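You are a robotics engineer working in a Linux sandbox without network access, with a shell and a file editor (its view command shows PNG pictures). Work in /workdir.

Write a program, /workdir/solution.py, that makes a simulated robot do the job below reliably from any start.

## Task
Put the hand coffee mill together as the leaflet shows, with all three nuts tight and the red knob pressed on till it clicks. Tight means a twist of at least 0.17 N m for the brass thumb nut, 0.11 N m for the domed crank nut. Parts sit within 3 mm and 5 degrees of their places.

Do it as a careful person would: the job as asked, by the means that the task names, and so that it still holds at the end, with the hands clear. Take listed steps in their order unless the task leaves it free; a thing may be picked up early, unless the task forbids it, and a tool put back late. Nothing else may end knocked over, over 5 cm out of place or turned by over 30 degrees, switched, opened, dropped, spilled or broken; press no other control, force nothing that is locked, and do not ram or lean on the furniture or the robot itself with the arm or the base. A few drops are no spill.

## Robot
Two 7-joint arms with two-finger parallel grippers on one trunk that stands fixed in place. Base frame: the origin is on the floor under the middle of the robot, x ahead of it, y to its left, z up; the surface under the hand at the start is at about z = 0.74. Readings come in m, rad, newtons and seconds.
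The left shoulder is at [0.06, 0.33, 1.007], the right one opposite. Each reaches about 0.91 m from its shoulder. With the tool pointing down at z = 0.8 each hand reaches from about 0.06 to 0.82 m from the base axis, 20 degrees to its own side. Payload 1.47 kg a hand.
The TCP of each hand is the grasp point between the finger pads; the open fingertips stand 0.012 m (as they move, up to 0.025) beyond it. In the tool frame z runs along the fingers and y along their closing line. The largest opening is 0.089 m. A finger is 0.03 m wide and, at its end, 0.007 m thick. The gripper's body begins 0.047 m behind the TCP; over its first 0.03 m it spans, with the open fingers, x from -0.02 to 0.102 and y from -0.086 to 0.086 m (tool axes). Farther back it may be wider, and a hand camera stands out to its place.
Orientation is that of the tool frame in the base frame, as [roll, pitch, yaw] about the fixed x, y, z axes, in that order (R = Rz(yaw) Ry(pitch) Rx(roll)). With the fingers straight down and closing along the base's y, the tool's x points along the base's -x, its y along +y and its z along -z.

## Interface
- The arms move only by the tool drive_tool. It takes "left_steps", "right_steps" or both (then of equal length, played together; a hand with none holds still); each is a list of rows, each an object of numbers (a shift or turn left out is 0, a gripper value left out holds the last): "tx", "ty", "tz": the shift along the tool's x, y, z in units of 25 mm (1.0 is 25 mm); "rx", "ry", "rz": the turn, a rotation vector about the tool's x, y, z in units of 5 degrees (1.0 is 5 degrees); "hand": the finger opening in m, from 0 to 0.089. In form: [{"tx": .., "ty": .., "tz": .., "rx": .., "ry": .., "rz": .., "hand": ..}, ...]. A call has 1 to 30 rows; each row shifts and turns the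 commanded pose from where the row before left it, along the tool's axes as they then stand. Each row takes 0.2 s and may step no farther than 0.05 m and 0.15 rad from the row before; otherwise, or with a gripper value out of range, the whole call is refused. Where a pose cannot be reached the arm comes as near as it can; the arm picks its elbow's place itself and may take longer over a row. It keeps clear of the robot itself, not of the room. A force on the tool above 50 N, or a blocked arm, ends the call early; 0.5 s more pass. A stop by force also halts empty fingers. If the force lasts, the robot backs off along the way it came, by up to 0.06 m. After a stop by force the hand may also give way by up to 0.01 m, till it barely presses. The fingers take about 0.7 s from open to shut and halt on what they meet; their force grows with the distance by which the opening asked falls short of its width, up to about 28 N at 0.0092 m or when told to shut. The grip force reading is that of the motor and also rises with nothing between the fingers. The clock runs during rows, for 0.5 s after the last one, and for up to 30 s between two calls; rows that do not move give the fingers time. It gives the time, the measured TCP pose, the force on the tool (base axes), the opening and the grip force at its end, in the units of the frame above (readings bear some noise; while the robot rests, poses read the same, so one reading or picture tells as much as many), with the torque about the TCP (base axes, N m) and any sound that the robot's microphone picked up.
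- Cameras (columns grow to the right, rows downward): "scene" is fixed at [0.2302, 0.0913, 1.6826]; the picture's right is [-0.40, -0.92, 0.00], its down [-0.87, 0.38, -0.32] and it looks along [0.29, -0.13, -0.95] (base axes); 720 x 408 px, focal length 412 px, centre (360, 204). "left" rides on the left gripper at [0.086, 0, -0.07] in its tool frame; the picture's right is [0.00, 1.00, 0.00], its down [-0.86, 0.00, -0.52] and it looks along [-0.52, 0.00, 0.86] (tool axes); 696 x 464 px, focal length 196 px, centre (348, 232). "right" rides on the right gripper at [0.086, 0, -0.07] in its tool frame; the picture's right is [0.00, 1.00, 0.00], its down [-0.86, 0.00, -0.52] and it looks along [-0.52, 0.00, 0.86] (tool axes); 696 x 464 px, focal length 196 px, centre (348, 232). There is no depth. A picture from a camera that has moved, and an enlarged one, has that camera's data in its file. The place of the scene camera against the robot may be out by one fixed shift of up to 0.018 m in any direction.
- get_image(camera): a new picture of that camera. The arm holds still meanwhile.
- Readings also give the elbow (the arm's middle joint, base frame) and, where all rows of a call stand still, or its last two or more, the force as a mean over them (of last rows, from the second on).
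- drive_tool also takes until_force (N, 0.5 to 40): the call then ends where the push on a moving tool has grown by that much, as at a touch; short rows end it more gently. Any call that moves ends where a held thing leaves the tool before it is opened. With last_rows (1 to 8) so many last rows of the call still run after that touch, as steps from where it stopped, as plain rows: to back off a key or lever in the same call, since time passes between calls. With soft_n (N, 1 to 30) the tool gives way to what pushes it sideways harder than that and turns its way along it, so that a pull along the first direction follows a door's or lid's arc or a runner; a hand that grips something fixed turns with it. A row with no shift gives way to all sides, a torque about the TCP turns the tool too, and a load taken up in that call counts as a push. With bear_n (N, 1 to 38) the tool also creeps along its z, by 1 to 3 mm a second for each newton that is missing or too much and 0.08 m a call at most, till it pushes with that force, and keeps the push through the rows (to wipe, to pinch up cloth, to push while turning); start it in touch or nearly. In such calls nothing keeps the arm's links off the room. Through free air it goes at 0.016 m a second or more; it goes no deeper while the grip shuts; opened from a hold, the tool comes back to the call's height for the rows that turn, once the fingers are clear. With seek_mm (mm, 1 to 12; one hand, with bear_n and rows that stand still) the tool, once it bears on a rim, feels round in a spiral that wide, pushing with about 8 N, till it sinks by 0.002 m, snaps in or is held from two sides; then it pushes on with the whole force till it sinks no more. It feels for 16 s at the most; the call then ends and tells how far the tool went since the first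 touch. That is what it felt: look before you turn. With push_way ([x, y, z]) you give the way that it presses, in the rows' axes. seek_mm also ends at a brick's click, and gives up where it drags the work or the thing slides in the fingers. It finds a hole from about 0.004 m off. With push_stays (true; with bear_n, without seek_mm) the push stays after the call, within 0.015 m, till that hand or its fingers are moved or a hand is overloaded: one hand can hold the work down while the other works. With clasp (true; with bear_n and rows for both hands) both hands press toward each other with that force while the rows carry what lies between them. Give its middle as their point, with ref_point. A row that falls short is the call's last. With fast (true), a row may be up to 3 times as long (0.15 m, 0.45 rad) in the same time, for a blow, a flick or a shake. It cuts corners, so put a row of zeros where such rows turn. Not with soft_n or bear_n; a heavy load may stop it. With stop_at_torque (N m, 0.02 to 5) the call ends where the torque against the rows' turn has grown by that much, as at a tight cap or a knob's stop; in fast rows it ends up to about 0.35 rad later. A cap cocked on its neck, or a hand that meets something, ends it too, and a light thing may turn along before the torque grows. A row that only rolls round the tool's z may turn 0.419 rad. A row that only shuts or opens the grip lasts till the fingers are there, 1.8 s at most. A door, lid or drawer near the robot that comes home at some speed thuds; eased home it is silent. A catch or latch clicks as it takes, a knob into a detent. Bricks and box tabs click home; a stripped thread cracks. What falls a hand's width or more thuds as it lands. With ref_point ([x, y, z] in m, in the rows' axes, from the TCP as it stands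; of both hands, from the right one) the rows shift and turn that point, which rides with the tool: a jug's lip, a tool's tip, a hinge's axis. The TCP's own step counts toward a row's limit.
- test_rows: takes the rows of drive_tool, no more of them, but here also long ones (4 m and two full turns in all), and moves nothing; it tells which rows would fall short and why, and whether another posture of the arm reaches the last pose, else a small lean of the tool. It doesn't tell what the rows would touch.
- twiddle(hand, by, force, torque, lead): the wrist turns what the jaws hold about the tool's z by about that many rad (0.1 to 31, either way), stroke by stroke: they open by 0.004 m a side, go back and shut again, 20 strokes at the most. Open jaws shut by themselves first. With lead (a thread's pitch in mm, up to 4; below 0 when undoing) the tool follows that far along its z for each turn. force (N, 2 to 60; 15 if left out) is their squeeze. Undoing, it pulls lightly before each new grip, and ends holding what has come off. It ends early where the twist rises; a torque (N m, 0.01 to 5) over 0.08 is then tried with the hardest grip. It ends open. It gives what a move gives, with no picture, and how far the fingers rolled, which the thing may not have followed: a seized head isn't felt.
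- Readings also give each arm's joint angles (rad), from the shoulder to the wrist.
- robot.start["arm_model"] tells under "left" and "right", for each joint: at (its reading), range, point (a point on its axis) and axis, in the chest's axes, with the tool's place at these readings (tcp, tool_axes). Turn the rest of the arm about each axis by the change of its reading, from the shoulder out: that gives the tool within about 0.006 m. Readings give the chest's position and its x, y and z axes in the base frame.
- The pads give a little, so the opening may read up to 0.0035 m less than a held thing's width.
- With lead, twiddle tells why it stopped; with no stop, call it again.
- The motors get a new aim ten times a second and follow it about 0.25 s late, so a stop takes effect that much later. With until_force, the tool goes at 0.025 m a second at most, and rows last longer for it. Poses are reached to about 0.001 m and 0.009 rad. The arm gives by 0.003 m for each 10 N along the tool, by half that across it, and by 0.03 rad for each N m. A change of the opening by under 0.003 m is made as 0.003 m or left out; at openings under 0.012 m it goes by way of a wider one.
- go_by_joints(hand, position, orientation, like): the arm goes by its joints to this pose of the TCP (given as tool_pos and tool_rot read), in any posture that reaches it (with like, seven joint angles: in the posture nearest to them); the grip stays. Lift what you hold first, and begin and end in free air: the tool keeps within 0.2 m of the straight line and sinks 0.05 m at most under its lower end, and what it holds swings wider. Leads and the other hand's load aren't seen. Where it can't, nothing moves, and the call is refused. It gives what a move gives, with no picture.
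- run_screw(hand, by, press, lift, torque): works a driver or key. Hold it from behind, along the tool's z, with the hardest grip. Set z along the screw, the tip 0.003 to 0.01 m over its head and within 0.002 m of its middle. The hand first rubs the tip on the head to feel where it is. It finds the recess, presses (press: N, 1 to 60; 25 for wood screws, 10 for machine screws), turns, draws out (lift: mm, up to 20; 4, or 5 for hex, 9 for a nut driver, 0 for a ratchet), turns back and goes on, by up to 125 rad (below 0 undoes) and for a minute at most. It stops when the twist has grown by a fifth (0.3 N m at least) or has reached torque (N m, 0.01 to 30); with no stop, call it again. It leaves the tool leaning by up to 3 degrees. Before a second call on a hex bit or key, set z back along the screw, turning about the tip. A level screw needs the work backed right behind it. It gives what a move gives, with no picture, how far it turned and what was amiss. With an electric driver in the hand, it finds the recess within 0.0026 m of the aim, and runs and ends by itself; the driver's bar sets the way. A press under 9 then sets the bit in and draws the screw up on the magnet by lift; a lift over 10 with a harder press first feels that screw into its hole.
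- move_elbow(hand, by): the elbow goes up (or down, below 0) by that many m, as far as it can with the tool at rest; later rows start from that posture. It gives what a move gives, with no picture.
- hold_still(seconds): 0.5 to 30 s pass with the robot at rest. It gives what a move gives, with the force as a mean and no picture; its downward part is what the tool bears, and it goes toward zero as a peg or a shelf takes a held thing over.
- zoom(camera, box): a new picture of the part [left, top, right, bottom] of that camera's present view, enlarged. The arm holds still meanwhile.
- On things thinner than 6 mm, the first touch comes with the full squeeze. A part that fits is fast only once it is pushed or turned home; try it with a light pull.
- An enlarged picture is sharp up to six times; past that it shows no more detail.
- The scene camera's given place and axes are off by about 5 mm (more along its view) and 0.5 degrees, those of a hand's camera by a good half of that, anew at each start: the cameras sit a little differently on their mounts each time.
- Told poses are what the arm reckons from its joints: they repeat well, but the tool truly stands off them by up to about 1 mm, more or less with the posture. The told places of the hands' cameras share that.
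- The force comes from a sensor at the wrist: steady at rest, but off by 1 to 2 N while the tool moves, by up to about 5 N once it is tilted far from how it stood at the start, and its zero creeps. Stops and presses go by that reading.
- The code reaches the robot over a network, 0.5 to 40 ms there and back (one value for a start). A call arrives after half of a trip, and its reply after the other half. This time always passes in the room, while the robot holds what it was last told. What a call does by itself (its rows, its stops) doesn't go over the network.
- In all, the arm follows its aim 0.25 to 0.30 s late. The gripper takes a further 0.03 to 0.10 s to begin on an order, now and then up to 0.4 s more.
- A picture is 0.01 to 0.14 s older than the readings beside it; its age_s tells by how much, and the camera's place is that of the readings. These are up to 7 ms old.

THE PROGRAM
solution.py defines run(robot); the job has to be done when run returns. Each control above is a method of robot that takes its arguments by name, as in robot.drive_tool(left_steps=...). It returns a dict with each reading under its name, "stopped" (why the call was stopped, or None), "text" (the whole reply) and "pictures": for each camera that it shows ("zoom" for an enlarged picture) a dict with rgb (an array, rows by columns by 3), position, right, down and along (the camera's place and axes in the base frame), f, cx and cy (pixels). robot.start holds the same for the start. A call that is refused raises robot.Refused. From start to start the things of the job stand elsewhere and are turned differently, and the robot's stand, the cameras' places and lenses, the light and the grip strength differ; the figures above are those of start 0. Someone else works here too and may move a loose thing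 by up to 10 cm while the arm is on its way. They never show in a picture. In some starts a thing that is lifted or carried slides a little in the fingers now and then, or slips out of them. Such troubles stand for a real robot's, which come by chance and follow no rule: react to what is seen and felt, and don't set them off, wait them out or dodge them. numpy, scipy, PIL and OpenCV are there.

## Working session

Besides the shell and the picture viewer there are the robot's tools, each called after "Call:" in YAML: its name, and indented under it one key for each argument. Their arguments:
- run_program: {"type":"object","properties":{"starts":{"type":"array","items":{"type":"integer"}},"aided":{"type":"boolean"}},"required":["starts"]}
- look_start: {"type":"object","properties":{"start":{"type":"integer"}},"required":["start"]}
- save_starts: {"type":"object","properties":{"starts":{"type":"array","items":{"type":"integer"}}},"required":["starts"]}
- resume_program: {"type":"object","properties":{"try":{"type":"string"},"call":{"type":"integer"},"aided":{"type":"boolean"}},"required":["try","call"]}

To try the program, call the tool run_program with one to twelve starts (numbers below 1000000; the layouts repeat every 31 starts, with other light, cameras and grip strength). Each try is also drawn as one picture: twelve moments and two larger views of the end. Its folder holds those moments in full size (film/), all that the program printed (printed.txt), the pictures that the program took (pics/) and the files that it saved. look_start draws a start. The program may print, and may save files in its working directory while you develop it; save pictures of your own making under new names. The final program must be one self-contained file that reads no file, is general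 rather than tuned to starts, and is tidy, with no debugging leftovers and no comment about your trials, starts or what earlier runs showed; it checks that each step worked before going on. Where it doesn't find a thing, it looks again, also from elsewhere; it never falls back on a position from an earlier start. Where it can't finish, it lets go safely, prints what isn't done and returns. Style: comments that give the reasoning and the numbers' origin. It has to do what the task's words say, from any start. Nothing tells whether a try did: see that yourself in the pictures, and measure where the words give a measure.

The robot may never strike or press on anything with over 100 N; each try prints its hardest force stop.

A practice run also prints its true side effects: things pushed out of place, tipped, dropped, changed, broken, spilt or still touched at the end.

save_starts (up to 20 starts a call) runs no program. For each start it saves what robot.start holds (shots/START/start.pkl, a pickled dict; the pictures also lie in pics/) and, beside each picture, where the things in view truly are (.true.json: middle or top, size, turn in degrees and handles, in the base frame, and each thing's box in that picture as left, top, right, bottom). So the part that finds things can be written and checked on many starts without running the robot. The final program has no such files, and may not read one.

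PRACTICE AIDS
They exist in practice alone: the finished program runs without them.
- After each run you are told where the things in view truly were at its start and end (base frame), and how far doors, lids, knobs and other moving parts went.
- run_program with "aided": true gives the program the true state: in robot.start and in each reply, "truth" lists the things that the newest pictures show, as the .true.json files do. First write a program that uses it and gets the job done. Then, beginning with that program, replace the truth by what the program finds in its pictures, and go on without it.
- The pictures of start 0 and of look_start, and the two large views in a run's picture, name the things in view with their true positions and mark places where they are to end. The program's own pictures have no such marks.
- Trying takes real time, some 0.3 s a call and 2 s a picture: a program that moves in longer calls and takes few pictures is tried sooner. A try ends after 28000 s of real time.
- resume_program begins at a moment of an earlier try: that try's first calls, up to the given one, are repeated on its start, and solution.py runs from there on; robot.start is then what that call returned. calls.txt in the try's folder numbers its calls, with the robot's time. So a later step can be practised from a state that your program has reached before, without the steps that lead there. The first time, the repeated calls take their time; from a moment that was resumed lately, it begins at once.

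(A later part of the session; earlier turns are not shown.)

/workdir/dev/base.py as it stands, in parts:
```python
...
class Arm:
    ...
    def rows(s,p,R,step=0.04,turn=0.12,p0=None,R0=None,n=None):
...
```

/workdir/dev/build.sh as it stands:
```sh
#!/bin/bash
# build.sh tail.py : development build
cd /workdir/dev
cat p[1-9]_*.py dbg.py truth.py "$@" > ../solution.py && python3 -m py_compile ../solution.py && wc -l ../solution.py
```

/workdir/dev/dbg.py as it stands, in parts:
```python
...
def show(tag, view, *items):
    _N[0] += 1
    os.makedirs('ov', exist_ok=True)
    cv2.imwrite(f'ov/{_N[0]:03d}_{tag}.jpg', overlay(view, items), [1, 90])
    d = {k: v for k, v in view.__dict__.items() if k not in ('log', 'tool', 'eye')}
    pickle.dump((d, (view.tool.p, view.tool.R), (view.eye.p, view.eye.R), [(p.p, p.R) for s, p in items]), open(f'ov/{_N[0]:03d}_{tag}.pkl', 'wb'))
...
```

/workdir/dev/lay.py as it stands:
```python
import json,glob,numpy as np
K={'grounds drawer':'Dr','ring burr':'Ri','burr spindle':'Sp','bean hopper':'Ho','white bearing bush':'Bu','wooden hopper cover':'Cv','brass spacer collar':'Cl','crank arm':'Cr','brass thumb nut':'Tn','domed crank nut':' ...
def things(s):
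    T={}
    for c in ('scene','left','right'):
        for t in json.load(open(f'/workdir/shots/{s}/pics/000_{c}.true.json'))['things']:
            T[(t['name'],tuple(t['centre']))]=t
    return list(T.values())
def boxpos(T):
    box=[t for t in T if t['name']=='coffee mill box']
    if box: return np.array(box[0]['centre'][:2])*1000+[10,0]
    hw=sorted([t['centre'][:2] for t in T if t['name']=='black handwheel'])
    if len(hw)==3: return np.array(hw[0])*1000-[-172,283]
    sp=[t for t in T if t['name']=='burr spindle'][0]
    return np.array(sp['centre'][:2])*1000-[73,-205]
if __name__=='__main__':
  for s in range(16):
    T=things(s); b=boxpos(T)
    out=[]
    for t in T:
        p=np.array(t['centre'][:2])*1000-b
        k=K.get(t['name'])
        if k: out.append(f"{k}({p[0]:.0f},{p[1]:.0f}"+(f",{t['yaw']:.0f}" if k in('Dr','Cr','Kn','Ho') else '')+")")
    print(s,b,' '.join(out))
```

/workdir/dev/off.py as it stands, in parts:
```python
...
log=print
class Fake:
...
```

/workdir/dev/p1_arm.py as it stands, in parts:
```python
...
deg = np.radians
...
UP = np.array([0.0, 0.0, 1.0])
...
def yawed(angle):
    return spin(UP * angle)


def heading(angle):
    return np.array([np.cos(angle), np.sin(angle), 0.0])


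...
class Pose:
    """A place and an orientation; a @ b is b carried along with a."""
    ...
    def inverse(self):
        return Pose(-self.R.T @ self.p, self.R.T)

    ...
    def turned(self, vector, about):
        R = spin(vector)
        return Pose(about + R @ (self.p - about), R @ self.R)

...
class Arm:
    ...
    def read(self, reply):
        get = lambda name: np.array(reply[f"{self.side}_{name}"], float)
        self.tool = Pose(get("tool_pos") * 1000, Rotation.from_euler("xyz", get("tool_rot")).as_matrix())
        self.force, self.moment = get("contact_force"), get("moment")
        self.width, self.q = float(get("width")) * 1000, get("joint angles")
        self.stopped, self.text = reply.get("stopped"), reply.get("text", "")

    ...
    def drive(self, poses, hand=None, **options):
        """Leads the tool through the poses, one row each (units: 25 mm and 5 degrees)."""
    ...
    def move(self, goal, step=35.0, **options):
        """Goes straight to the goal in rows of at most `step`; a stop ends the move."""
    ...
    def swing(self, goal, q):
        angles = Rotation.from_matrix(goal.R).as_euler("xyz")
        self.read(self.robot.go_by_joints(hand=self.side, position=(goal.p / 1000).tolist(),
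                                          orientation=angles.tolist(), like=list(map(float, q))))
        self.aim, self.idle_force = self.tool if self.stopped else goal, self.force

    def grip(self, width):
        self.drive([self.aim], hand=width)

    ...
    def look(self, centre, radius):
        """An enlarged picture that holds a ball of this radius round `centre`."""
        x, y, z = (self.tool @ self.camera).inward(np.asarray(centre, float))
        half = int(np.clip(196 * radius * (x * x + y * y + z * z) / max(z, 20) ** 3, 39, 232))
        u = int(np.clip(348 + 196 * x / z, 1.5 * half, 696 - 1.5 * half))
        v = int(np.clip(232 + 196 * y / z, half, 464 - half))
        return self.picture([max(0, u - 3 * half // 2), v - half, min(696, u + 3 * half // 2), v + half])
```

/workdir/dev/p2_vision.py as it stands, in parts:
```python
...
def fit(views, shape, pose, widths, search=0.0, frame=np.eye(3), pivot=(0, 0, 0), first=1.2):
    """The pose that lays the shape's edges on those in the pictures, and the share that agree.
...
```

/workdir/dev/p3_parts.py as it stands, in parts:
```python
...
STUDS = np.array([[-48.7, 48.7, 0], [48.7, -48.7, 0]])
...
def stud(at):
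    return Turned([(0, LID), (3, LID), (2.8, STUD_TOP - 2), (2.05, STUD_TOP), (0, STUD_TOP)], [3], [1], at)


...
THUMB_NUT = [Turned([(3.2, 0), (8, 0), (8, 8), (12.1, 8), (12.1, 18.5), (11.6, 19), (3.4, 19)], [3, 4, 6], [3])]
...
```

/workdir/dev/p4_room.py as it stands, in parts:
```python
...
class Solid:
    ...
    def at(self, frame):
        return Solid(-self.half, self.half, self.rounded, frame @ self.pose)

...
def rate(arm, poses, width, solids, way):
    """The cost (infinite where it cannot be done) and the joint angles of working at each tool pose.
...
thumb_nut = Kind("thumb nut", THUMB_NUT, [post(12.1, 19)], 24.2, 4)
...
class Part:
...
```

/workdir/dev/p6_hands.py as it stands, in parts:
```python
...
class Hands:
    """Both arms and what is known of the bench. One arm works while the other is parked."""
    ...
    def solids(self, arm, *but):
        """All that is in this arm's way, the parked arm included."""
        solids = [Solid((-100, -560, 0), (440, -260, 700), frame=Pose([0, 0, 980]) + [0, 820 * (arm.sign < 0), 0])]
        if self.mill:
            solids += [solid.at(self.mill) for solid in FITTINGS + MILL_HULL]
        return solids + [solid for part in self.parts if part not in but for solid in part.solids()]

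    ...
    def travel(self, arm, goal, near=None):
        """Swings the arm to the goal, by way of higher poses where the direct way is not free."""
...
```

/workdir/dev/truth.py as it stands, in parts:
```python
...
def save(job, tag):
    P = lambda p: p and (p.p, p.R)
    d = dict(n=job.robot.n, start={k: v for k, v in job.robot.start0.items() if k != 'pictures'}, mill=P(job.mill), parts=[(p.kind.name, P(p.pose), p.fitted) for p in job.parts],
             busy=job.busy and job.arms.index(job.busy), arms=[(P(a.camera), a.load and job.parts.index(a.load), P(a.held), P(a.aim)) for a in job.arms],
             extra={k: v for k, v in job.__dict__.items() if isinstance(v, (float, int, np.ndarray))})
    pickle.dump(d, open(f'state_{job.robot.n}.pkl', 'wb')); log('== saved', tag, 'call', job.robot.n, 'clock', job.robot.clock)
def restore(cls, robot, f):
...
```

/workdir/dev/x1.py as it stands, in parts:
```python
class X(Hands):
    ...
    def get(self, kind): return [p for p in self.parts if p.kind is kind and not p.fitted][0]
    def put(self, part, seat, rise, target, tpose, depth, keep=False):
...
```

```bash
cd /workdir && grep -v '^   #' runs/016_start0/log.txt | cut -c1-130; grep -i -e sound -e stopped -e crack runs/016_start0/log.txt | cut -c1-300
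```

```text
open nut [ -0.65  -0.59 831.19] az -29.9 F [ 0.3 -0.2  0.3] Mz -0.02 chest axes: [[1.0, 0.0, 0.0001], [0.0, 1.0, 0.0], [-0.0001, 0
shut nut [  0.41  -0.34 832.  ] az -30.1 F [ 0.5 -1.1  0.1] Mz -0.036 chest axes: [[1.0, 0.0, 0.0], [0.0, 1.0, 0.0], [0.0, 0.0, 1.
more nut [  0.31  -0.34 832.01] az -33.9 F [ 2.5 -1.6  1.6] Mz -0.0 chest axes: [[1.0, 0.0, 0.0], [0.0, 1.0, 0.0], [0.0, 0.0, 1.0]
more nut [  0.6   -0.4  831.81] az -38.1 F [ 0.7 -0.8  0.8] Mz 0.001 chest axes: [[1.0, 0.0, 0.0], [0.0, 1.0, 0.0], [0.0, 0.0, 1.0
more nut [  0.56  -0.38 831.81] az -41.9 F [ 0.3 -0.6  0.4] Mz -0.029 chest axes: [[1.0, 0.0, 0.0], [0.0, 1.0, 0.0], [0.0, 0.0, 1.
more nut [  0.29  -0.57 832.01] az -45.9 F [-0.2 -0.4  0.2] Mz -0.028 chest axes: [[1.0, 0.0, 0.0], [0.0, 1.0, 0.0], [0.0, 0.0, 1.
more nut [  0.17  -0.66 831.91] az -50.2 F [ 0.1 -0.3  0.2] Mz -0.019 chest axes: [[1.0, 0.0, 0.0], [0.0, 1.0, 0.0], [0.0, 0.0, 1.
more nut [  0.18  -0.6  831.91] az -54.0 F [-0.4 -0.2  0.1] Mz -0.027 chest axes: [[1.0, 0.0, 0.0], [0.0, 1.0, 0.0], [0.0, 0.0, 1.
more nut [  0.07  -0.31 831.71] az -58.1 F [ 0.  -0.2  0. ] Mz -0.029 chest axes: [[1.0, 0.0, 0.0], [0.0, 1.0, 0.0], [0.0, 0.0, 1.
more nut [  0.    -0.33 831.71] az -62.1 F [ 0.  -0.2  0.2] Mz 0.031 chest axes: [[1.0, 0.0, 0.0], [0.0, 1.0, 0.0], [0.0, 0.0, 1.0
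more nut [ -0.04  -0.67 831.62] az -66.2 F [-0.4 -0.1  0.2] Mz -0.028 chest axes: [[1.0, 0.0, 0.0], [0.0, 1.0, 0.0], [0.0, 0.0, 1.
more nut [ -0.16  -0.74 831.62] az -70.0 F [-0.2  0.1  0.2] Mz -0.009 chest axes: [[1.0, 0.0, 0.0], [0.0, 1.0, 0.0], [0.0, 0.0, 1.
more nut [ -0.28  -0.64 831.52] az -74.1 F [-1.2 -2.5  0.2] Mz 0.011 chest axes: [[1.0, 0.0, 0.0], [0.0, 1.0, 0.0001], [0.0, -0.00
more nut [ -0.41  -0.7  831.54] az -78.3 F [-0.8 -2.9  0. ] Mz -0.002 chest axes: [[1.0, 0.0, 0.0], [0.0, 1.0, 0.0001], [0.0, -0.0
open nut [  0.18   0.64 831.5 ] az -78.1 F [ 0.  -0.2  0.2] Mz 0.01 chest axes: [[1.0, 0.0, 0.0], [0.0, 1.0, 0.0], [0.0, 0.0, 1.0]
push [650.1  55.8 824.9] [0.4 1.5 0.1]
push [650.1  55.8 824.9] [-1.4  3.9  0.9]
push [650.1  55.8 824.9] [-1.5  4.8  0.8]
push [650.1  55.8 824.9] [-1.1  5.6  0.7]
push [650.1  55.8 825. ] [-3.1  7.8  1.6]
push [650.1  55.8 825. ] [-3.2  7.7  1.4]
push [650.1  55.8 825. ] [-3.1  8.6  1.7]
push [650.3  55.7 824.9] [-4.9 10.6  2.4]
   #192 t323.9 l drive 20 {'until_force': 2} p[650.1  55.9 824.9] F[-0.1, 0.4, 0.1] M[0.03, -0.03, 0.05] w0.0 stopped in row 11 (left hand): TOUCH
```

```bash
cd /workdir && cat >> dev/p6_hands.py <<'E'

    def stroke(self, part, seat):
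        """The arm, hold, tool bearings (in turning order) and first joint angles for turning a nut."""
        kind, bearings, best, most = part.kind, deg(np.arange(160, -161, -8)), None, 0
        for arm in self.arms:
            for lean in deg([30, 20, 40, 50, 60]):
                hold = kind.hold(0, lean)
                cost, q = rate(arm, [Pose(seat, yawed(b)) @ hold for b in bearings], kind.opening,
                               self.solids(arm, part), 25 * UP)
                cost = np.where(cost < 7, cost, np.inf)
                for first in range(len(bearings) - 3):
                    last = first
                    # A stroke ends where the posture would jump, and at 15 rows.
                    while last + 1 < len(bearings) and last < first + 15 and np.abs(q[last + 1] - q[last]).max() < 0.4:
                        last += 1
                        worth = last - first - 0.5 * cost[first:last + 1].max() + 2 * (arm is self.busy) - abs(lean - deg(30)) * 3
                        if worth > most:
                            best, most = (arm, hold, bearings[first:last + 1], q[first]), worth
        log("stroke", best and (best[0].side, np.degrees(np.arccos(-best[1].R[2, 2])).round(), np.degrees(best[2][[0, -1]]), best[3], round(most, 1)))  # DEV
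        return best
E
cat > /tmp/t.py <<'E'
exec(open('/workdir/dev/off.py').read())
job=Hands(Fake(0))
for bx in (670,720):
  for by in (-135,-35,15,65):
    job.mill=Pose([bx,by,740]); at = lambda z, x=0, y=0, yaw=0: job.mill @ Pose([x, y, z], yawed(yaw))
    job.parts=[Part(spindle,at(56)),Part(hopper,at(85,yaw=-np.pi/4))]
    print(bx,by)
    for s in STUDS:
        p=Part(thumb_nut,at(91.5,*s[:2])); t=time.time(); job.stroke(p,p.pose.p)
    job.parts+=[Part(cover,at(135)),Part(crank,at(160,yaw=-np.pi/2))]
    p=Part(domed_nut,at(170)); job.stroke(p,p.pose.p)
print(time.time()-t)
E
python3 /tmp/t.py | sed 's/np.float64//g; s/array//g'
```

```text
670 -135
stroke ('left', (30.0), ([  16., -104.]), ([ 0.76,  0.67, -0.01,  1.43, -0.6 ,  0.85,  1.4 ]), (13.2))
stroke ('right', (30.0), ([104.,  48.]), ([ 0.04,  0.92,  0.  ,  0.95,  0.52,  1.41, -1.9 ]), (4.8))
stroke ('right', (30.0), ([120.,   0.]), ([ 0.12,  0.86,  0.  ,  0.83,  0.48,  1.67, -1.98]), (12.6))
670 -35
stroke ('left', (30.0), ([ 24., -96.]), ([ 0.63,  0.49,  0.  ,  1.71, -0.67,  0.78,  1.5 ]), (13.1))
stroke ('right', (30.0), ([104.,  48.]), ([ 0.18,  0.99,  0.  ,  0.84,  0.53,  1.38, -1.75]), (4.6))
stroke ('right', (30.0), ([112.,  -8.]), ([ 0.26,  0.85,  0.  ,  0.86,  0.52,  1.51, -1.75]), (12.6))
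670 15
stroke ('left', (30.0), ([ 24., -96.]), ([ 0.55,  0.4 ,  0.  ,  1.85, -0.7 ,  0.7 ,  1.47]), (13.0))
stroke ('right', (30.0), ([96., 48.]), ([ 0.26,  0.94,  0.  ,  0.94,  0.55,  1.22, -1.59]), (3.8))
stroke ('right', (30.0), ([104., -16.]), ([ 0.34,  0.83,  0.  ,  0.92,  0.53,  1.37, -1.58]), (12.6))
670 65
stroke ('left', (20.0), ([ 24., -96.]), ([ 0.44,  0.37,  0.  ,  1.87, -0.41,  0.71,  1.14]), (12.7))
stroke ('right', (30.0), ([96., 48.]), ([ 0.33,  1.05,  0.  ,  0.76,  0.54,  1.25, -1.5 ]), (3.5))
stroke ('right', (30.0), ([ 96., -24.]), ([ 0.42,  0.83,  0.  ,  0.93,  0.52,  1.24, -1.39]), (12.6))
720 -135
stroke ('left', (30.0), ([ 24., -96.]), ([ 0.73,  0.89, -0.  ,  1.06, -0.56,  1.04,  1.4 ]), (12.9))
stroke ('right', (30.0), ([88., 48.]), ([ 0.04,  1.02,  0.  ,  0.79,  0.54,  1.32, -1.63]), (2.7))
stroke ('right', (30.0), ([ 96., -24.]), ([ 0.11,  0.82,  0.  ,  0.93,  0.53,  1.42, -1.66]), (12.6))
720 -35
stroke ('left', (30.0), ([  16., -104.]), ([ 0.58,  0.59, -0.01,  1.58, -0.61,  0.7 ,  1.27]), (13.2))
stroke ('right', (40.0), ([88., 48.]), ([ 0.13,  1.07,  0.  ,  0.78,  0.73,  1.25, -1.63]), (2.0))
stroke ('right', (30.0), ([ 88., -32.]), ([ 0.27,  0.82,  0.  ,  0.95,  0.53,  1.24, -1.41]), (12.6))
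720 15
stroke ('left', (30.0), ([  16., -104.]), ([ 0.49,  0.5 ,  0.01,  1.72, -0.64,  0.63,  1.24]), (13.2))
stroke ('right', (30.0), ([80., 48.]), ([ 0.26,  1.06,  0.  ,  0.75,  0.52,  1.14, -1.31]), (1.6))
stroke ('right', (30.0), ([ 88., -32.]), ([ 0.33,  0.92,  0.  ,  0.78,  0.51,  1.27, -1.31]), (12.6))
720 65
stroke ('left', (30.0), ([  16., -104.]), ([ 0.4 ,  0.43,  0.01,  1.83, -0.66,  0.55,  1.19]), (13.1))
stroke ('right', (40.0), ([80., 48.]), ([ 0.3 ,  1.07,  0.01,  0.82,  0.72,  1.03, -1.41]), (1.2))
stroke ('left', (30.0), ([ 24., -96.]), ([ 0.49,  0.6 , -0.  ,  1.34, -0.52,  0.93,  1.17]), (12.6))
7.7943274974823
```

```bash
cd /workdir && cat > dev/x3.py <<'E'

def run(robot):
    job = restore(X, robot, '/workdir/runs/015_start0/state_170.pkl')
    arm = job.busy
    arm.grip(33); part = arm.load; arm.load = None; part.fitted = True
    ax = job.ax + [-0.6, 0.4, 0]
    hold = thumb_nut.hold(0, deg(30))
    z = 831.5
    P = lambda az, z: Pose([ax[0], ax[1], z], yawed(az)) @ hold
    part.pose = Pose([ax[0], ax[1], z])
    arm.move(arm.aim + 8 * UP)
    arm.swing(P(deg(0), z), arm.q)
    def rep(tag):
        nut = arm.tool @ hold.inverse()
        log(tag, 'nut', nut.p - [ax[0], ax[1], 0], 'az', np.degrees(arm.tool.yaw).round(1), 'F', arm.force, 'Mz', (arm.moment + np.cross(arm.tool.p - nut.p, arm.force) / 1000)[2].round(3))
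    A = deg(np.linspace(0, -96, 13))
    for k in range(14):
        arm.drive([arm.aim] + [P(a, z + (a - A[0]) / 6.28) for a in A[1:]], hand=0, stop_at_torque=0.12)
        rep(f'turned {k}')
        if arm.stopped: break
        z -= 90 / 360
        arm.drive([arm.aim] + [P(a, z) for a in A[-2::-1]], hand=32)
    save(job, 'snug')
    arm.grip(32); arm.move(P(deg(-20), z)); rep('open'); arm.grip(0); rep('shut')
    for k in range(14):
        arm.drive([arm.aim.turned(-UP * 0.05, ax)] * 3); rep('more')
    arm.grip(33); rep('open')
E
dev/build.sh x1.py x3.py
```

```text
1031 ../solution.py
```

Call:
resume_program:
  try: "015_start0"
  call: 170

```text
start 0: the program crashed; ended at 297 s after 1 calls; force stops 0; side effects: none; picture: runs/017_start0/film.png
truly, at the start (base frame, m): grounds drawer middle [0.565, 0.121, 0.759], turned -101.0 degrees; ring burr middle [0.43, -0.003, 0.752], turned 39.0 degrees; burr spindle middle [0.743, -0.24, 0.816], turned -90.0 degrees; bean hopper middle [0.632, -0.179, 0.765], turned -48.0 degrees; white bearing bush middle [0.414, -0.152, 0.751], turned -171.0 degrees; wooden hopper cover middle [0.706, 0.134, 0.745], turned -4.0 degrees; brass spacer collar middle [0.464, 0.169, 0.745], turned 39.0 degrees; crank arm middle [0.343, 0.128, 0.753], turned -159.0 degrees; brass thumb nut middle [0.544, 0.039, 0.749], turned -114.0 degrees; brass thumb nut middle [0.491, -0.143, 0.749], turned -144.0 degrees; domed crank nut middle [0.493, 0.041, 0.751], turned -115.0 degrees; red crank knob middle [0.659, -0.299, 0.754], turned 169.0 degrees; black handwheel middle [0.498, 0.248, 0.746], turned -90.0 degrees; black handwheel middle [0.574, 0.248, 0.746], turned -90.0 degrees; black handwheel middle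 [0.65, 0.248, 0.746], turned -90.0 degrees; coffee mill box middle [0.66, -0.035, 0.791], turned -90.0 degrees
truly, at the end (base frame, m): grounds drawer middle [0.565, 0.121, 0.759], turned -101.0 degrees; ring burr middle [0.667, -0.034, 0.825], turned -106.0 degrees; burr spindle middle [0.667, -0.034, 0.86], turned -75.0 degrees; bean hopper middle [0.667, -0.034, 0.85], turned -90.0 degrees; white bearing bush middle [0.414, -0.152, 0.751], turned -171.0 degrees; wooden hopper cover middle [0.706, 0.134, 0.745], turned -4.0 degrees; brass spacer collar middle [0.464, 0.169, 0.745], turned 39.0 degrees; crank arm middle [0.343, 0.128, 0.753], turned -159.0 degrees; brass thumb nut middle [0.618, 0.015, 0.841], turned 157.0 degrees; brass thumb nut middle [0.491, -0.143, 0.749], turned -144.0 degrees; domed crank nut middle [0.493, 0.041, 0.751], turned -115.0 degrees; red crank knob middle [0.659, -0.299, 0.754], turned 169.0 degrees; coffee mill box middle [0.659, -0.034, 0.791], turned -90.0 degrees; black handwheel middle [0.65, 0.248, 0.746], turned -90.0 degrees; black handwheel middle [0.574, 0.248, 0.746], turned -90.0 degrees; coffee mill leaflet middle [0.887, -0.02, 0.873], turned -90.0 degrees
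Traceback (most recent call last):
  File "solution.py", line 1009, in run
    arm.grip(33); part = arm.load; arm.load = None; part.fitted = True
                                                    ^^^^^^^^^^^
AttributeError: 'NoneType' object has no attribute 'fitted' and no __dict__ for setting new attributes
```

```bash
cd /workdir && grep -v '^   #' runs/017_start0/log.txt | cut -c1-130; grep -i -e sound -e stopped -e crack -e heard runs/017_start0/log.txt | cut -c1-300
```

```text
(no output)
```

```bash
cd /workdir && sed -i 's/part = arm.load; arm.load = None; part.fitted/part = job.get(thumb_nut); part.fitted/' dev/x3.py && dev/build.sh x1.py x3.py
```

```text
1031 ../solution.py
```

Call:
resume_program:
  try: "015_start0"
  call: 170

```text
start 0: the program ran to its end; ended at 346 s after 28 calls; force stops 0; side effects: none; picture: runs/018_start0/film.png
truly, at the start (base frame, m): grounds drawer middle [0.565, 0.121, 0.759], turned -101.0 degrees; ring burr middle [0.43, -0.003, 0.752], turned 39.0 degrees; burr spindle middle [0.743, -0.24, 0.816], turned -90.0 degrees; bean hopper middle [0.632, -0.179, 0.765], turned -48.0 degrees; white bearing bush middle [0.414, -0.152, 0.751], turned -171.0 degrees; wooden hopper cover middle [0.706, 0.134, 0.745], turned -4.0 degrees; brass spacer collar middle [0.464, 0.169, 0.745], turned 39.0 degrees; crank arm middle [0.343, 0.128, 0.753], turned -159.0 degrees; brass thumb nut middle [0.544, 0.039, 0.749], turned -114.0 degrees; brass thumb nut middle [0.491, -0.143, 0.749], turned -144.0 degrees; domed crank nut middle [0.493, 0.041, 0.751], turned -115.0 degrees; red crank knob middle [0.659, -0.299, 0.754], turned 169.0 degrees; black handwheel middle [0.498, 0.248, 0.746],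 turned -90.0 degrees; black handwheel middle [0.574, 0.248, 0.746], turned -90.0 degrees; black handwheel middle [0.65, 0.248, 0.746], turned -90.0 degrees; coffee mill box middle [0.66, -0.035, 0.791], turned -90.0 degrees
truly, at the end (base frame, m): grounds drawer middle [0.565, 0.121, 0.759], turned -101.0 degrees; ring burr middle [0.667, -0.034, 0.825], turned -106.0 degrees; burr spindle middle [0.666, -0.034, 0.86], turned -75.0 degrees; bean hopper middle [0.667, -0.034, 0.85], turned -90.0 degrees; white bearing bush middle [0.414, -0.152, 0.751], turned -171.0 degrees; wooden hopper cover middle [0.706, 0.134, 0.745], turned -4.0 degrees; brass spacer collar middle [0.464, 0.169, 0.745], turned 39.0 degrees; crank arm middle [0.343, 0.128, 0.753], turned -159.0 degrees; brass thumb nut middle [0.618, 0.015, 0.84], turned 137.0 degrees; brass thumb nut middle [0.491, -0.143, 0.749], turned -144.0 degrees; domed crank nut middle [0.493, 0.041, 0.751], turned -115.0 degrees; red crank knob middle [0.659, -0.299, 0.754], turned 169.0 degrees; coffee mill box middle [0.659, -0.034, 0.791], turned -90.0 degrees; black handwheel middle [0.65, 0.248, 0.746], turned -90.0 degrees; black handwheel middle [0.574, 0.248, 0.746], turned -90.0 degrees; coffee mill leaflet middle [0.887, -0.02, 0.873], turned -90.0 degrees
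```

```bash
cd /workdir && grep -v '^   #' runs/018_start0/log.txt | cut -c1-130; grep -i -e sound -e stopped -e crack -e heard runs/018_start0/log.txt | cut -c1-300
```

```text
turned 0 nut [ -1.21   0.54 830.7 ] az -96.1 F [1.6 0.7 0.2] Mz -0.008
turned 1 nut [ -0.81   0.85 830.51] az -96.3 F [-0.2  0.9  0.3] Mz 0.012
turned 2 nut [ -0.99   1.53 830.3 ] az -95.9 F [ 0.1 -0.3  0.5] Mz -0.001
turned 3 nut [ -1.11   1.09 829.88] az -95.8 F [0.1 1.2 0.2] Mz 0.0
== saved snug call 180 clock 324.6
open nut [  0.62   0.62 830.98] az -20.0 F [ 0.4 -0.1  0. ] Mz -0.02
shut nut [  0.32   0.32 831.38] az -20.0 F [0.2 0.3 0.1] Mz 0.028
more nut [  0.3    0.32 831.31] az -22.9 F [ 1.3  2.  -0.1] Mz 0.067
more nut [  0.28   0.24 831.31] az -26.0 F [1.4 2.2 0.1] Mz 0.075
more nut [  0.27   0.21 831.31] az -28.5 F [0.7 1.3 0.1] Mz 0.202
more nut [  0.26   0.27 831.12] az -31.5 F [0.3 0.5 0. ] Mz 0.107
more nut [  0.3    0.12 831.12] az -34.1 F [0.9 0.  0.1] Mz 0.157
more nut [  0.45  -0.02 831.04] az -37.1 F [ 0.8 -0.6  0.2] Mz 0.16
more nut [  0.67  -0.05 831.24] az -39.9 F [ 0.9 -0.9  0. ] Mz 0.141
more nut [  0.54  -0.11 831.21] az -42.6 F [ 0.  -1.1  0.5] Mz 0.095
more nut [  0.43  -0.13 831.11] az -45.7 F [ 0.3 -0.5  0.2] Mz 0.091
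more nut [  0.5   -0.34 831.02] az -48.7 F [ 2.3 -1.5  0. ] Mz 0.056
more nut [  0.57  -0.52 830.84] az -51.6 F [ 1.  -1.2  0.1] Mz 0.04
more nut [  0.16  -0.23 830.8 ] az -54.3 F [ 0.5 -0.8  0.4] Mz -0.02
more nut [  0.31  -0.67 830.71] az -57.1 F [ 0.5 -1.3  0.1] Mz -0.049
more nut [ -0.1   -0.05 830.8 ] az -60.4 F [-0.7 -2.2  0.5] Mz -0.1
open nut [  0.2    0.95 830.7 ] az -60.4 F [ 0.  -0.5  0.1] Mz 0.011
   #180 t324.6 l drive 13 {'stop_at_torque': 0.12} p[618.3  20.1 864.1] F[0.1, 1.2, 0.2] M[0.12, -0.01, 0.0] w23.1 stopped in row 13 (left hand): the torque grew by the amount asked; the commanded pose is now the measured one
```

```bash
cd /workdir && grep '^   #' runs/018_start0/log.txt | tail -19 | cut -c1-130; cat > dev/x3.py <<'E'

def run(robot):
    job = restore(X, robot, '/workdir/runs/018_start0/state_180.pkl')
    arm = job.busy
    ax = job.ax + [-0.6, 0.8, 0]
    hold = thumb_nut.hold(0, deg(30))
    z = 830.5
    P = lambda az, z: Pose([ax[0], ax[1], z], yawed(az)) @ hold
    def rep(tag):
        nut = arm.tool @ hold.inverse()
        log(tag, 'az', np.degrees(arm.tool.yaw).round(1), 'w', round(arm.width, 1), job.robot.last['left_gripper_force'], 'F', arm.force, 'Mz', (arm.moment + np.cross(arm.tool.p - nut.p, arm.force) / 1000)[2].round(3), bool(arm.stopped))
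    for T in (0.2, 0.3, 0.4, 0.55, 0.8):
        arm.grip(32); arm.move(P(deg(-20), z)); rep('open'); arm.grip(0); rep('shut')
        arm.drive([P(deg(-20 - 3 * k), z) for k in range(1, 21)], stop_at_torque=T); rep(f'T{T}')
    for T in (0.15, 0.25, 0.35):
        arm.grip(32); arm.move(P(deg(-80), z)); rep('open'); arm.grip(0); rep('shut')
        arm.drive([P(deg(-80 + 3 * k), z) for k in range(1, 11)], stop_at_torque=T); rep(f'undo T{T}')
    arm.grip(33); rep('open')
E
dev/build.sh x1.py x3.py
```

```text
   #180 t324.6 l drive 13 {'stop_at_torque': 0.12} p[618.3  20.1 864.1] F[0.1, 1.2, 0.2] M[0.12, -0.01, 0.0] w23.1 stopped in row 
   #181 t325.5 l drive 1  p[618.3  19.9 864.3] F[-0.2, -0.4, 0.2] M[0.06, -0.03, 0.01] w32.5
   #182 t328.3 l drive 11  p[614.2  15.9 865.2] F[0.4, -0.1, 0.0] M[0.03, 0.03, -0.02] w32.5
   #183 t329.3 l drive 1  p[613.9  15.6 865.6] F[0.2, 0.3, 0.1] M[0.06, 0.09, 0.03] w24.8
   #184 t330.4 l drive 3  p[613.8  15.9 865.5] F[1.3, 2.0, -0.1] M[0.04, 0.02, 0.08] w24.8
   #185 t331.6 l drive 3  p[613.9  16.1 865.5] F[1.4, 2.2, 0.1] M[0.02, 0.07, 0.09] w24.8
   #186 t332.7 l drive 3  p[614.   16.3 865.5] F[0.7, 1.3, 0.1] M[0.04, 0.04, 0.21] w24.8
   #187 t333.9 l drive 3  p[614.1  16.7 865.3] F[0.3, 0.5, 0.0] M[0.02, 0.04, 0.11] w24.8
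   #188 t335.1 l drive 3  p[614.3  16.8 865.3] F[0.9, 0.0, 0.1] M[-0.08, 0.12, 0.16] w24.8
   #189 t336.2 l drive 3  p[614.6  17.  865.2] F[0.8, -0.6, 0.2] M[-0.03, 0.11, 0.16] w24.8
   #190 t337.4 l drive 3  p[615.   17.2 865.4] F[0.9, -0.9, 0.0] M[0.06, 0.01, 0.14] w24.8
   #191 t338.6 l drive 3  p[615.2  17.3 865.4] F[0.0, -1.1, 0.5] M[0.11, -0.01, 0.09] w24.8
   #192 t339.7 l drive 3  p[615.3  17.5 865.3] F[0.3, -0.5, 0.2] M[0.02, 0.08, 0.09] w24.8
   #193 t340.9 l drive 3  p[615.5  17.5 865.2] F[2.3, -1.5, 0.0] M[0.04, -0.06, 0.06] w24.8
   #194 t342.0 l drive 3  p[615.8  17.6 865. ] F[1.0, -1.2, 0.1] M[0.0, 0.01, 0.04] w24.8
   #195 t343.2 l drive 3  p[615.8  17.9 865. ] F[0.5, -0.8, 0.4] M[0.06, -0.01, -0.02] w24.5
   #196 t344.4 l drive 3  p[616.2  17.7 864.9] F[0.5, -1.3, 0.1] M[0.08, -0.05, -0.05] w24.0
   #197 t345.5 l drive 3  p[615.9  18.3 865. ] F[-0.7, -2.2, 0.5] M[-0.02, 0.05, -0.11] w23.6
   #198 t346.5 l drive 1  p[616.2  19.3 864.9] F[0.0, -0.5, 0.1] M[0.08, 0.0, 0.01] w32.8
1022 ../solution.py
```

Call:
resume_program:
  try: "018_start0"
  call: 180

```text
start 0: the program ran to its end; ended at 374 s after 33 calls; force stops 0; side effects: none; picture: runs/019_start0/film.png
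truly, at the start (base frame, m): grounds drawer middle [0.565, 0.121, 0.759], turned -101.0 degrees; ring burr middle [0.43, -0.003, 0.752], turned 39.0 degrees; burr spindle middle [0.743, -0.24, 0.816], turned -90.0 degrees; bean hopper middle [0.632, -0.179, 0.765], turned -48.0 degrees; white bearing bush middle [0.414, -0.152, 0.751], turned -171.0 degrees; wooden hopper cover middle [0.706, 0.134, 0.745], turned -4.0 degrees; brass spacer collar middle [0.464, 0.169, 0.745], turned 39.0 degrees; crank arm middle [0.343, 0.128, 0.753], turned -159.0 degrees; brass thumb nut middle [0.544, 0.039, 0.749], turned -114.0 degrees; brass thumb nut middle [0.491, -0.143, 0.749], turned -144.0 degrees; domed crank nut middle [0.493, 0.041, 0.751], turned -115.0 degrees; red crank knob middle [0.659, -0.299, 0.754], turned 169.0 degrees; black handwheel middle [0.498, 0.248, 0.746], turned -90.0 degrees; black handwheel middle [0.574, 0.248, 0.746], turned -90.0 degrees; black handwheel middle [0.65, 0.248, 0.746], turned -90.0 degrees; coffee mill box middle [0.66, -0.035, 0.791], turned -90.0 degrees
truly, at the end (base frame, m): grounds drawer middle [0.565, 0.121, 0.759], turned -101.0 degrees; ring burr middle [0.667, -0.034, 0.825], turned -106.0 degrees; burr spindle middle [0.666, -0.034, 0.86], turned -75.0 degrees; bean hopper middle [0.667, -0.034, 0.85], turned -90.0 degrees; white bearing bush middle [0.414, -0.152, 0.751], turned -171.0 degrees; wooden hopper cover middle [0.706, 0.134, 0.745], turned -4.0 degrees; brass spacer collar middle [0.464, 0.169, 0.745], turned 39.0 degrees; crank arm middle [0.343, 0.128, 0.753], turned -159.0 degrees; brass thumb nut middle [0.618, 0.015, 0.84], turned 127.0 degrees; brass thumb nut middle [0.491, -0.143, 0.749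], turned -144.0 degrees; domed crank nut middle [0.493, 0.041, 0.751], turned -115.0 degrees; red crank knob middle [0.659, -0.299, 0.754], turned 169.0 degrees; coffee mill box middle [0.659, -0.034, 0.791], turned -90.0 degrees; black handwheel middle [0.65, 0.248, 0.746], turned -90.0 degrees; black handwheel middle [0.574, 0.248, 0.746], turned -90.0 degrees; coffee mill leaflet middle [0.887, -0.02, 0.873], turned -90.0 degrees
```

```bash
cd /workdir && grep -v '^   #' runs/019_start0/log.txt | cut -c1-130; grep -i -e sound -e stopped -e crack -e heard runs/019_start0/log.txt | cut -c1-300
```

```text
open az -20.3 w 32.5 0.0 F [0.8 0.1 0. ] Mz -0.052 False
shut az -20.3 w 24.8 27.5 F [0.1 1.1 0.4] Mz 0.034 False
T0.2 az -32.8 w 24.5 28.1 F [-0.2  0.6  0.2] Mz 0.008 True
open az -20.1 w 31.6 0.1 F [ 0.4 -0.2  0. ] Mz -0.01 False
shut az -20.1 w 23.1 28.0 F [ 0.5  0.1 -0.1] Mz 0.009 False
T0.3 az -26.3 w 23.1 27.6 F [1.2 0.7 0.2] Mz -0.146 True
open az -20.1 w 32.5 0.0 F [ 0.4 -0.4  0.1] Mz -0.009 False
shut az -19.7 w 24.0 27.6 F [0.4 0.9 0.2] Mz -0.055 False
T0.4 az -75.3 w 23.1 27.7 F [ 1.  -0.1  0.3] Mz 0.075 True
open az -20.4 w 32.5 0.1 F [ 0.3 -0.4  0. ] Mz -0.008 False
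shut az -20.5 w 24.0 27.7 F [ 1.5 -0.4  0.4] Mz -0.031 False
T0.55 az -79.6 w 23.6 27.9 F [ 0.1 -2.   0.2] Mz 0.351 False
open az -20.2 w 31.6 0.0 F [ 0.4 -0.1  0.3] Mz -0.02 False
shut az -20.4 w 24.5 27.9 F [ 0.  -0.8  0.7] Mz -0.046 False
T0.8 az -79.7 w 23.6 28.3 F [-1.7 -1.7  0.4] Mz 0.311 False
open az -80.2 w 31.6 0.2 F [-0.2 -0.4  0.4] Mz 0.021 False
shut az -80.1 w 23.6 27.5 F [-2.  -0.2  0.7] Mz 0.081 False
undo T0.15 az -75.7 w 23.1 28.2 F [-2.9 -0.1  1.4] Mz 0.216 True
open az -80.2 w 32.5 0.0 F [-0.3 -0.4  0.3] Mz 0.032 False
shut az -80.1 w 23.6 27.5 F [-3.   0.3  1.1] Mz 0.097 False
undo T0.25 az -74.8 w 23.1 27.8 F [ 1.4 -1.5  0.3] Mz 0.085 True
open az -80.1 w 32.5 0.0 F [-0.2 -0.2  0.4] Mz 0.021 False
shut az -80.0 w 23.6 28.4 F [-2.8 -0.2  0.7] Mz 0.095 False
undo T0.35 az -72.3 w 23.6 27.7 F [-1.  -0.4  0.5] Mz -0.064 True
open az -72.3 w 32.5 0.0 F [-0.2 -0.2  0.3] Mz 0.011 False
   #184 t331.1 l drive 20 {'stop_at_torque': 0.2} p[614.1  16.9 864.5] F[-0.2, 0.6, 0.2] M[0.12, -0.02, 0.01] w24.5 stopped in row 5 (left hand): the torque grew by the amount asked; the commanded pose is now the measured one
   #188 t335.3 l drive 20 {'stop_at_torque': 0.3} p[613.4  16.8 865.1] F[1.2, 0.7, 0.2] M[0.15, 0.0, -0.14] w23.1 stopped in row 3 (left hand): the torque grew by the amount asked; the commanded pose is now the measured one
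   #192 t343.4 l drive 20 {'stop_at_torque': 0.4} p[616.8  18.  863.3] F[1.0, -0.1, 0.3] M[0.08, -0.12, 0.08] w23.1 stopped in row 20 (left hand): the torque grew by the amount asked; the commanded pose is now the measured one
   #204 t365.4 l drive 10 {'stop_at_torque': 0.15} p[616.7  19.2 864.6] F[-2.9, -0.1, 1.4] M[0.1, -0.05, 0.2] w23.1 stopped in row 3 (left hand): the torque grew by the amount asked; the commanded pose is now the measured one
   #208 t369.3 l drive 10 {'stop_at_torque': 0.25} p[616.7  19.2 864.6] F[1.4, -1.5, 0.3] M[0.13, -0.01, 0.09] w23.1 stopped in row 4 (left hand): the torque grew by the amount asked; the commanded pose is now the measured one
   #212 t373.5 l drive 10 {'stop_at_torque': 0.35} p[616.3  19.  864.5] F[-1.0, -0.4, 0.5] M[0.04, 0.01, -0.07] w23.6 stopped in row 4 (left hand): the torque grew by the amount asked; the commanded pose is now the measured one
```

```bash
cd /workdir && cat > dev/x3.py <<'E'

def run(robot):
    job = restore(X, robot, '/workdir/runs/018_start0/state_180.pkl')
    arm = job.busy; arm.grip(34); arm.move(arm.aim + 60 * UP)
    at = lambda z, x=0, y=0, yaw=0: job.mill @ Pose([x, y, z], yawed(yaw))
    part = job.get(thumb_nut)
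    job.put(part, at(96.5, *STUDS[1][:2]), 25, [stud(STUDS[1])], job.mill, 7)
    seat = np.r_[part.pose.p[:2], 830.5]
    arm, hold, B, q = job.stroke(part, seat)
    P = lambda b: Pose(seat, yawed(b)) @ hold
    b = B[len(B) // 3]
    job.travel(arm, P(b) + 50 * UP, q); arm.grip(30)
    view = arm.look(part.pose.p, 40)
    p2, sup = fit([view], THUMB_NUT, part.pose, [3, 3, 0, 0, 0, 0], search=4); log('nut', p2.p, sup); show('nut', view, (THUMB_NUT, p2))
    seat[:2] = p2.p[:2]
    arm.move(P(b), step=5, until_force=5)
    job.seat, job.b = seat, b
    save(job, 'roll')
    f, l = heading(b), heading(b + np.pi / 2)
    s = 4.5
    for a in (-12, -6, 0, 6, 11):
        arm.move(P(b) + a * f - s * l); log('static', a, arm.force @ f, arm.force @ l)
    arm.move(P(b) + 11 * f + s * l); log('static', arm.force @ f, arm.force @ l)
    cyc = [(3, 1), (-5, 1), (-13, 1), (-13, 0), (-13, -1), (-5, -1), (3, -1), (11, -1), (11, 0), (11, 1)]
    for k in range(1):
        arm.drive([P(b) + a * f + s * c * l for a, c in cyc * 3])
    arm.move(P(b))
E
dev/build.sh x1.py x3.py
```

```text
1031 ../solution.py
```

Call:
resume_program:
  try: "018_start0"
  call: 180

```text
start 0: the program ran to its end; ended at 379 s after 32 calls; force stops 0; side effects: none; picture: runs/020_start0/film.png
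truly, at the start (base frame, m): grounds drawer middle [0.565, 0.121, 0.759], turned -101.0 degrees; ring burr middle [0.43, -0.003, 0.752], turned 39.0 degrees; burr spindle middle [0.743, -0.24, 0.816], turned -90.0 degrees; bean hopper middle [0.632, -0.179, 0.765], turned -48.0 degrees; white bearing bush middle [0.414, -0.152, 0.751], turned -171.0 degrees; wooden hopper cover middle [0.706, 0.134, 0.745], turned -4.0 degrees; brass spacer collar middle [0.464, 0.169, 0.745], turned 39.0 degrees; crank arm middle [0.343, 0.128, 0.753], turned -159.0 degrees; brass thumb nut middle [0.544, 0.039, 0.749], turned -114.0 degrees; brass thumb nut middle [0.491, -0.143, 0.749], turned -144.0 degrees; domed crank nut middle [0.493, 0.041, 0.751], turned -115.0 degrees; red crank knob middle [0.659, -0.299, 0.754], turned 169.0 degrees; black handwheel middle [0.498, 0.248, 0.746], turned -90.0 degrees; black handwheel middle [0.574, 0.248, 0.746], turned -90.0 degrees; black handwheel middle [0.65, 0.248, 0.746], turned -90.0 degrees; coffee mill box middle [0.66, -0.035, 0.791], turned -90.0 degrees
truly, at the end (base frame, m): grounds drawer middle [0.565, 0.121, 0.759], turned -101.0 degrees; ring burr middle [0.667, -0.034, 0.825], turned -106.0 degrees; burr spindle middle [0.666, -0.034, 0.86], turned -75.0 degrees; bean hopper middle [0.667, -0.034, 0.85], turned -90.0 degrees; white bearing bush middle [0.414, -0.152, 0.751], turned -171.0 degrees; wooden hopper cover middle [0.706, 0.134, 0.745], turned -4.0 degrees; brass spacer collar middle [0.464, 0.169, 0.745], turned 39.0 degrees; crank arm middle [0.343, 0.128, 0.753], turned -159.0 degrees; brass thumb nut middle [0.618, 0.015, 0.84], turned 151.0 degrees; brass thumb nut middle [0.715, -0.084, 0.845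], turned 8.0 degrees; domed crank nut middle [0.493, 0.041, 0.751], turned -115.0 degrees; red crank knob middle [0.659, -0.299, 0.754], turned 169.0 degrees; coffee mill box middle [0.659, -0.034, 0.791], turned -91.0 degrees; coffee mill leaflet middle [0.887, -0.02, 0.873], turned -90.0 degrees; spindle rest middle [0.743, -0.24, 0.753], turned -90.0 degrees; three-armed plate middle [0.702, -0.405, 0.746], turned -90.0 degrees
```

```bash
cd /workdir && grep -v go_by runs/020_start0/log.txt | tail -n +8 | cut -c1-170
```

```text
   #189 t342.1 r drive 1  p[ 494.1 -137.1  774.5] F[-0.6, -0.2, 0.8] M[0.06, -0.05, 0.01] w23.1
   #190 t343.6 r drive 5  p[ 493.1 -137.5  834.7] F[-0.2, 0.0, -0.8] M[-0.03, -0.02, -0.01] w23.1
gauge thumb nut [-0.05 -0.08 -1.35] [-0.26 -9.15 -0.  ] 0.7978734
gauge thumb nut [ 0.46  0.01 -0.94] [ 0.23 -3.43 -0.  ] 0.7533128
target [-2.29  1.1   0.  ] -0.011913514280726118 0.55392987
   #195 t353.1 r drive 2  p[714.8 -88.  898.8] F[0.1, -0.1, 0.2] M[-0.04, 0.02, 0.0] w23.1
   #196 t354.4 r drive 4 {'until_force': 5} p[714.7 -89.  882.5] F[-0.2, -0.2, -0.2] M[0.0, -0.01, -0.02] w23.1
== saved above thumb nut call 196 clock 354.4
   #197 t356.9 r drive 11 {'until_force': 4} p[714.5 -88.8 872.1] F[0.3, 0.1, 0.6] M[-0.02, 0.06, 0.02] w23.1 stopped in row 10 (right hand): TOUCH
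seat thumb nut [ 46.27 -47.76  95.39] [-0.13 -0.15 -1.11]
   #198 t357.9 r drive 1  p[714.5 -88.8 872.1] F[0.1, -0.2, 0.3] M[-0.01, 0.03, 0.0] w34.3
   #199 t359.1 r drive 3  p[714.4 -88.7 907.3] F[0.0, -0.4, 0.1] M[0.04, 0.02, -0.01] w34.3
after [ 46.67 -47.78  94.09] 0.68
== saved thumb nut call 200 clock 359.1
stroke ('right', np.float64(30.0), array([96., 48.]), array([ 0.19,  0.87,  0.  ,  1.07,  0.56,  1.21, -1.68]), np.float64(4.8))
   #202 t363.8 r drive 1  p[715.5 -88.  914.5] F[0.0, -0.1, 0.3] M[-0.02, 0.01, -0.01] w29.6
nut [716.43 -82.21 835.39] 0.848
   #204 t366.8 r drive 11 {'until_force': 5} p[715.5 -87.7 863.9] F[-0.2, -0.5, 0.2] M[0.05, -0.03, -0.02] w29.6
== saved roll call 204 clock 366.8
   #205 t367.5 r drive 1  p[716.8 -98.4 864.7] F[-2.5, 1.0, 0.9] M[0.04, 0.04, 0.01] w29.9
static -12 0.550687308844882 2.63566756019745
   #206 t368.3 r drive 1  p[717.5 -94.4 864. ] F[-3.9, -0.7, 1.2] M[-0.08, 0.06, 0.04] w29.9
static -6 -1.3665933200095741 3.71919651238076
   #207 t369.1 r drive 1  p[718.2 -88.6 864.2] F[-4.4, -1.0, 0.5] M[-0.04, 0.07, 0.02] w30.4
static 0 -1.7488597347467019 4.159505935586785
   #208 t369.8 r drive 1  p[719.1 -82.9 864.4] F[-4.3, -1.6, 0.9] M[0.05, 0.07, 0.01] w29.9
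static 6 -2.322379568787334 3.956836253685406
   #209 t370.6 r drive 1  p[720.1 -77.5 864.1] F[-3.8, -1.0, 0.3] M[-0.04, 0.02, -0.02] w29.9
static 11 -1.6446708281465434 3.56862128377946
   #210 t371.3 r drive 1  p[714.3 -76.4 865.6] F[3.5, -0.3, 0.6] M[0.01, 0.0, 0.05] w29.9
static 0.312326295930594 -3.498921588842807
   #211 t377.9 r drive 30  p[713.8 -76.1 865.1] F[2.6, -0.2, -0.3] M[0.0, -0.04, 0.0] w29.9
   #212 t378.6 r drive 1  p[715.6 -86.5 865.4] F[-0.1, 0.1, 0.6] M[-0.05, 0.0, -0.01] w29.6
```

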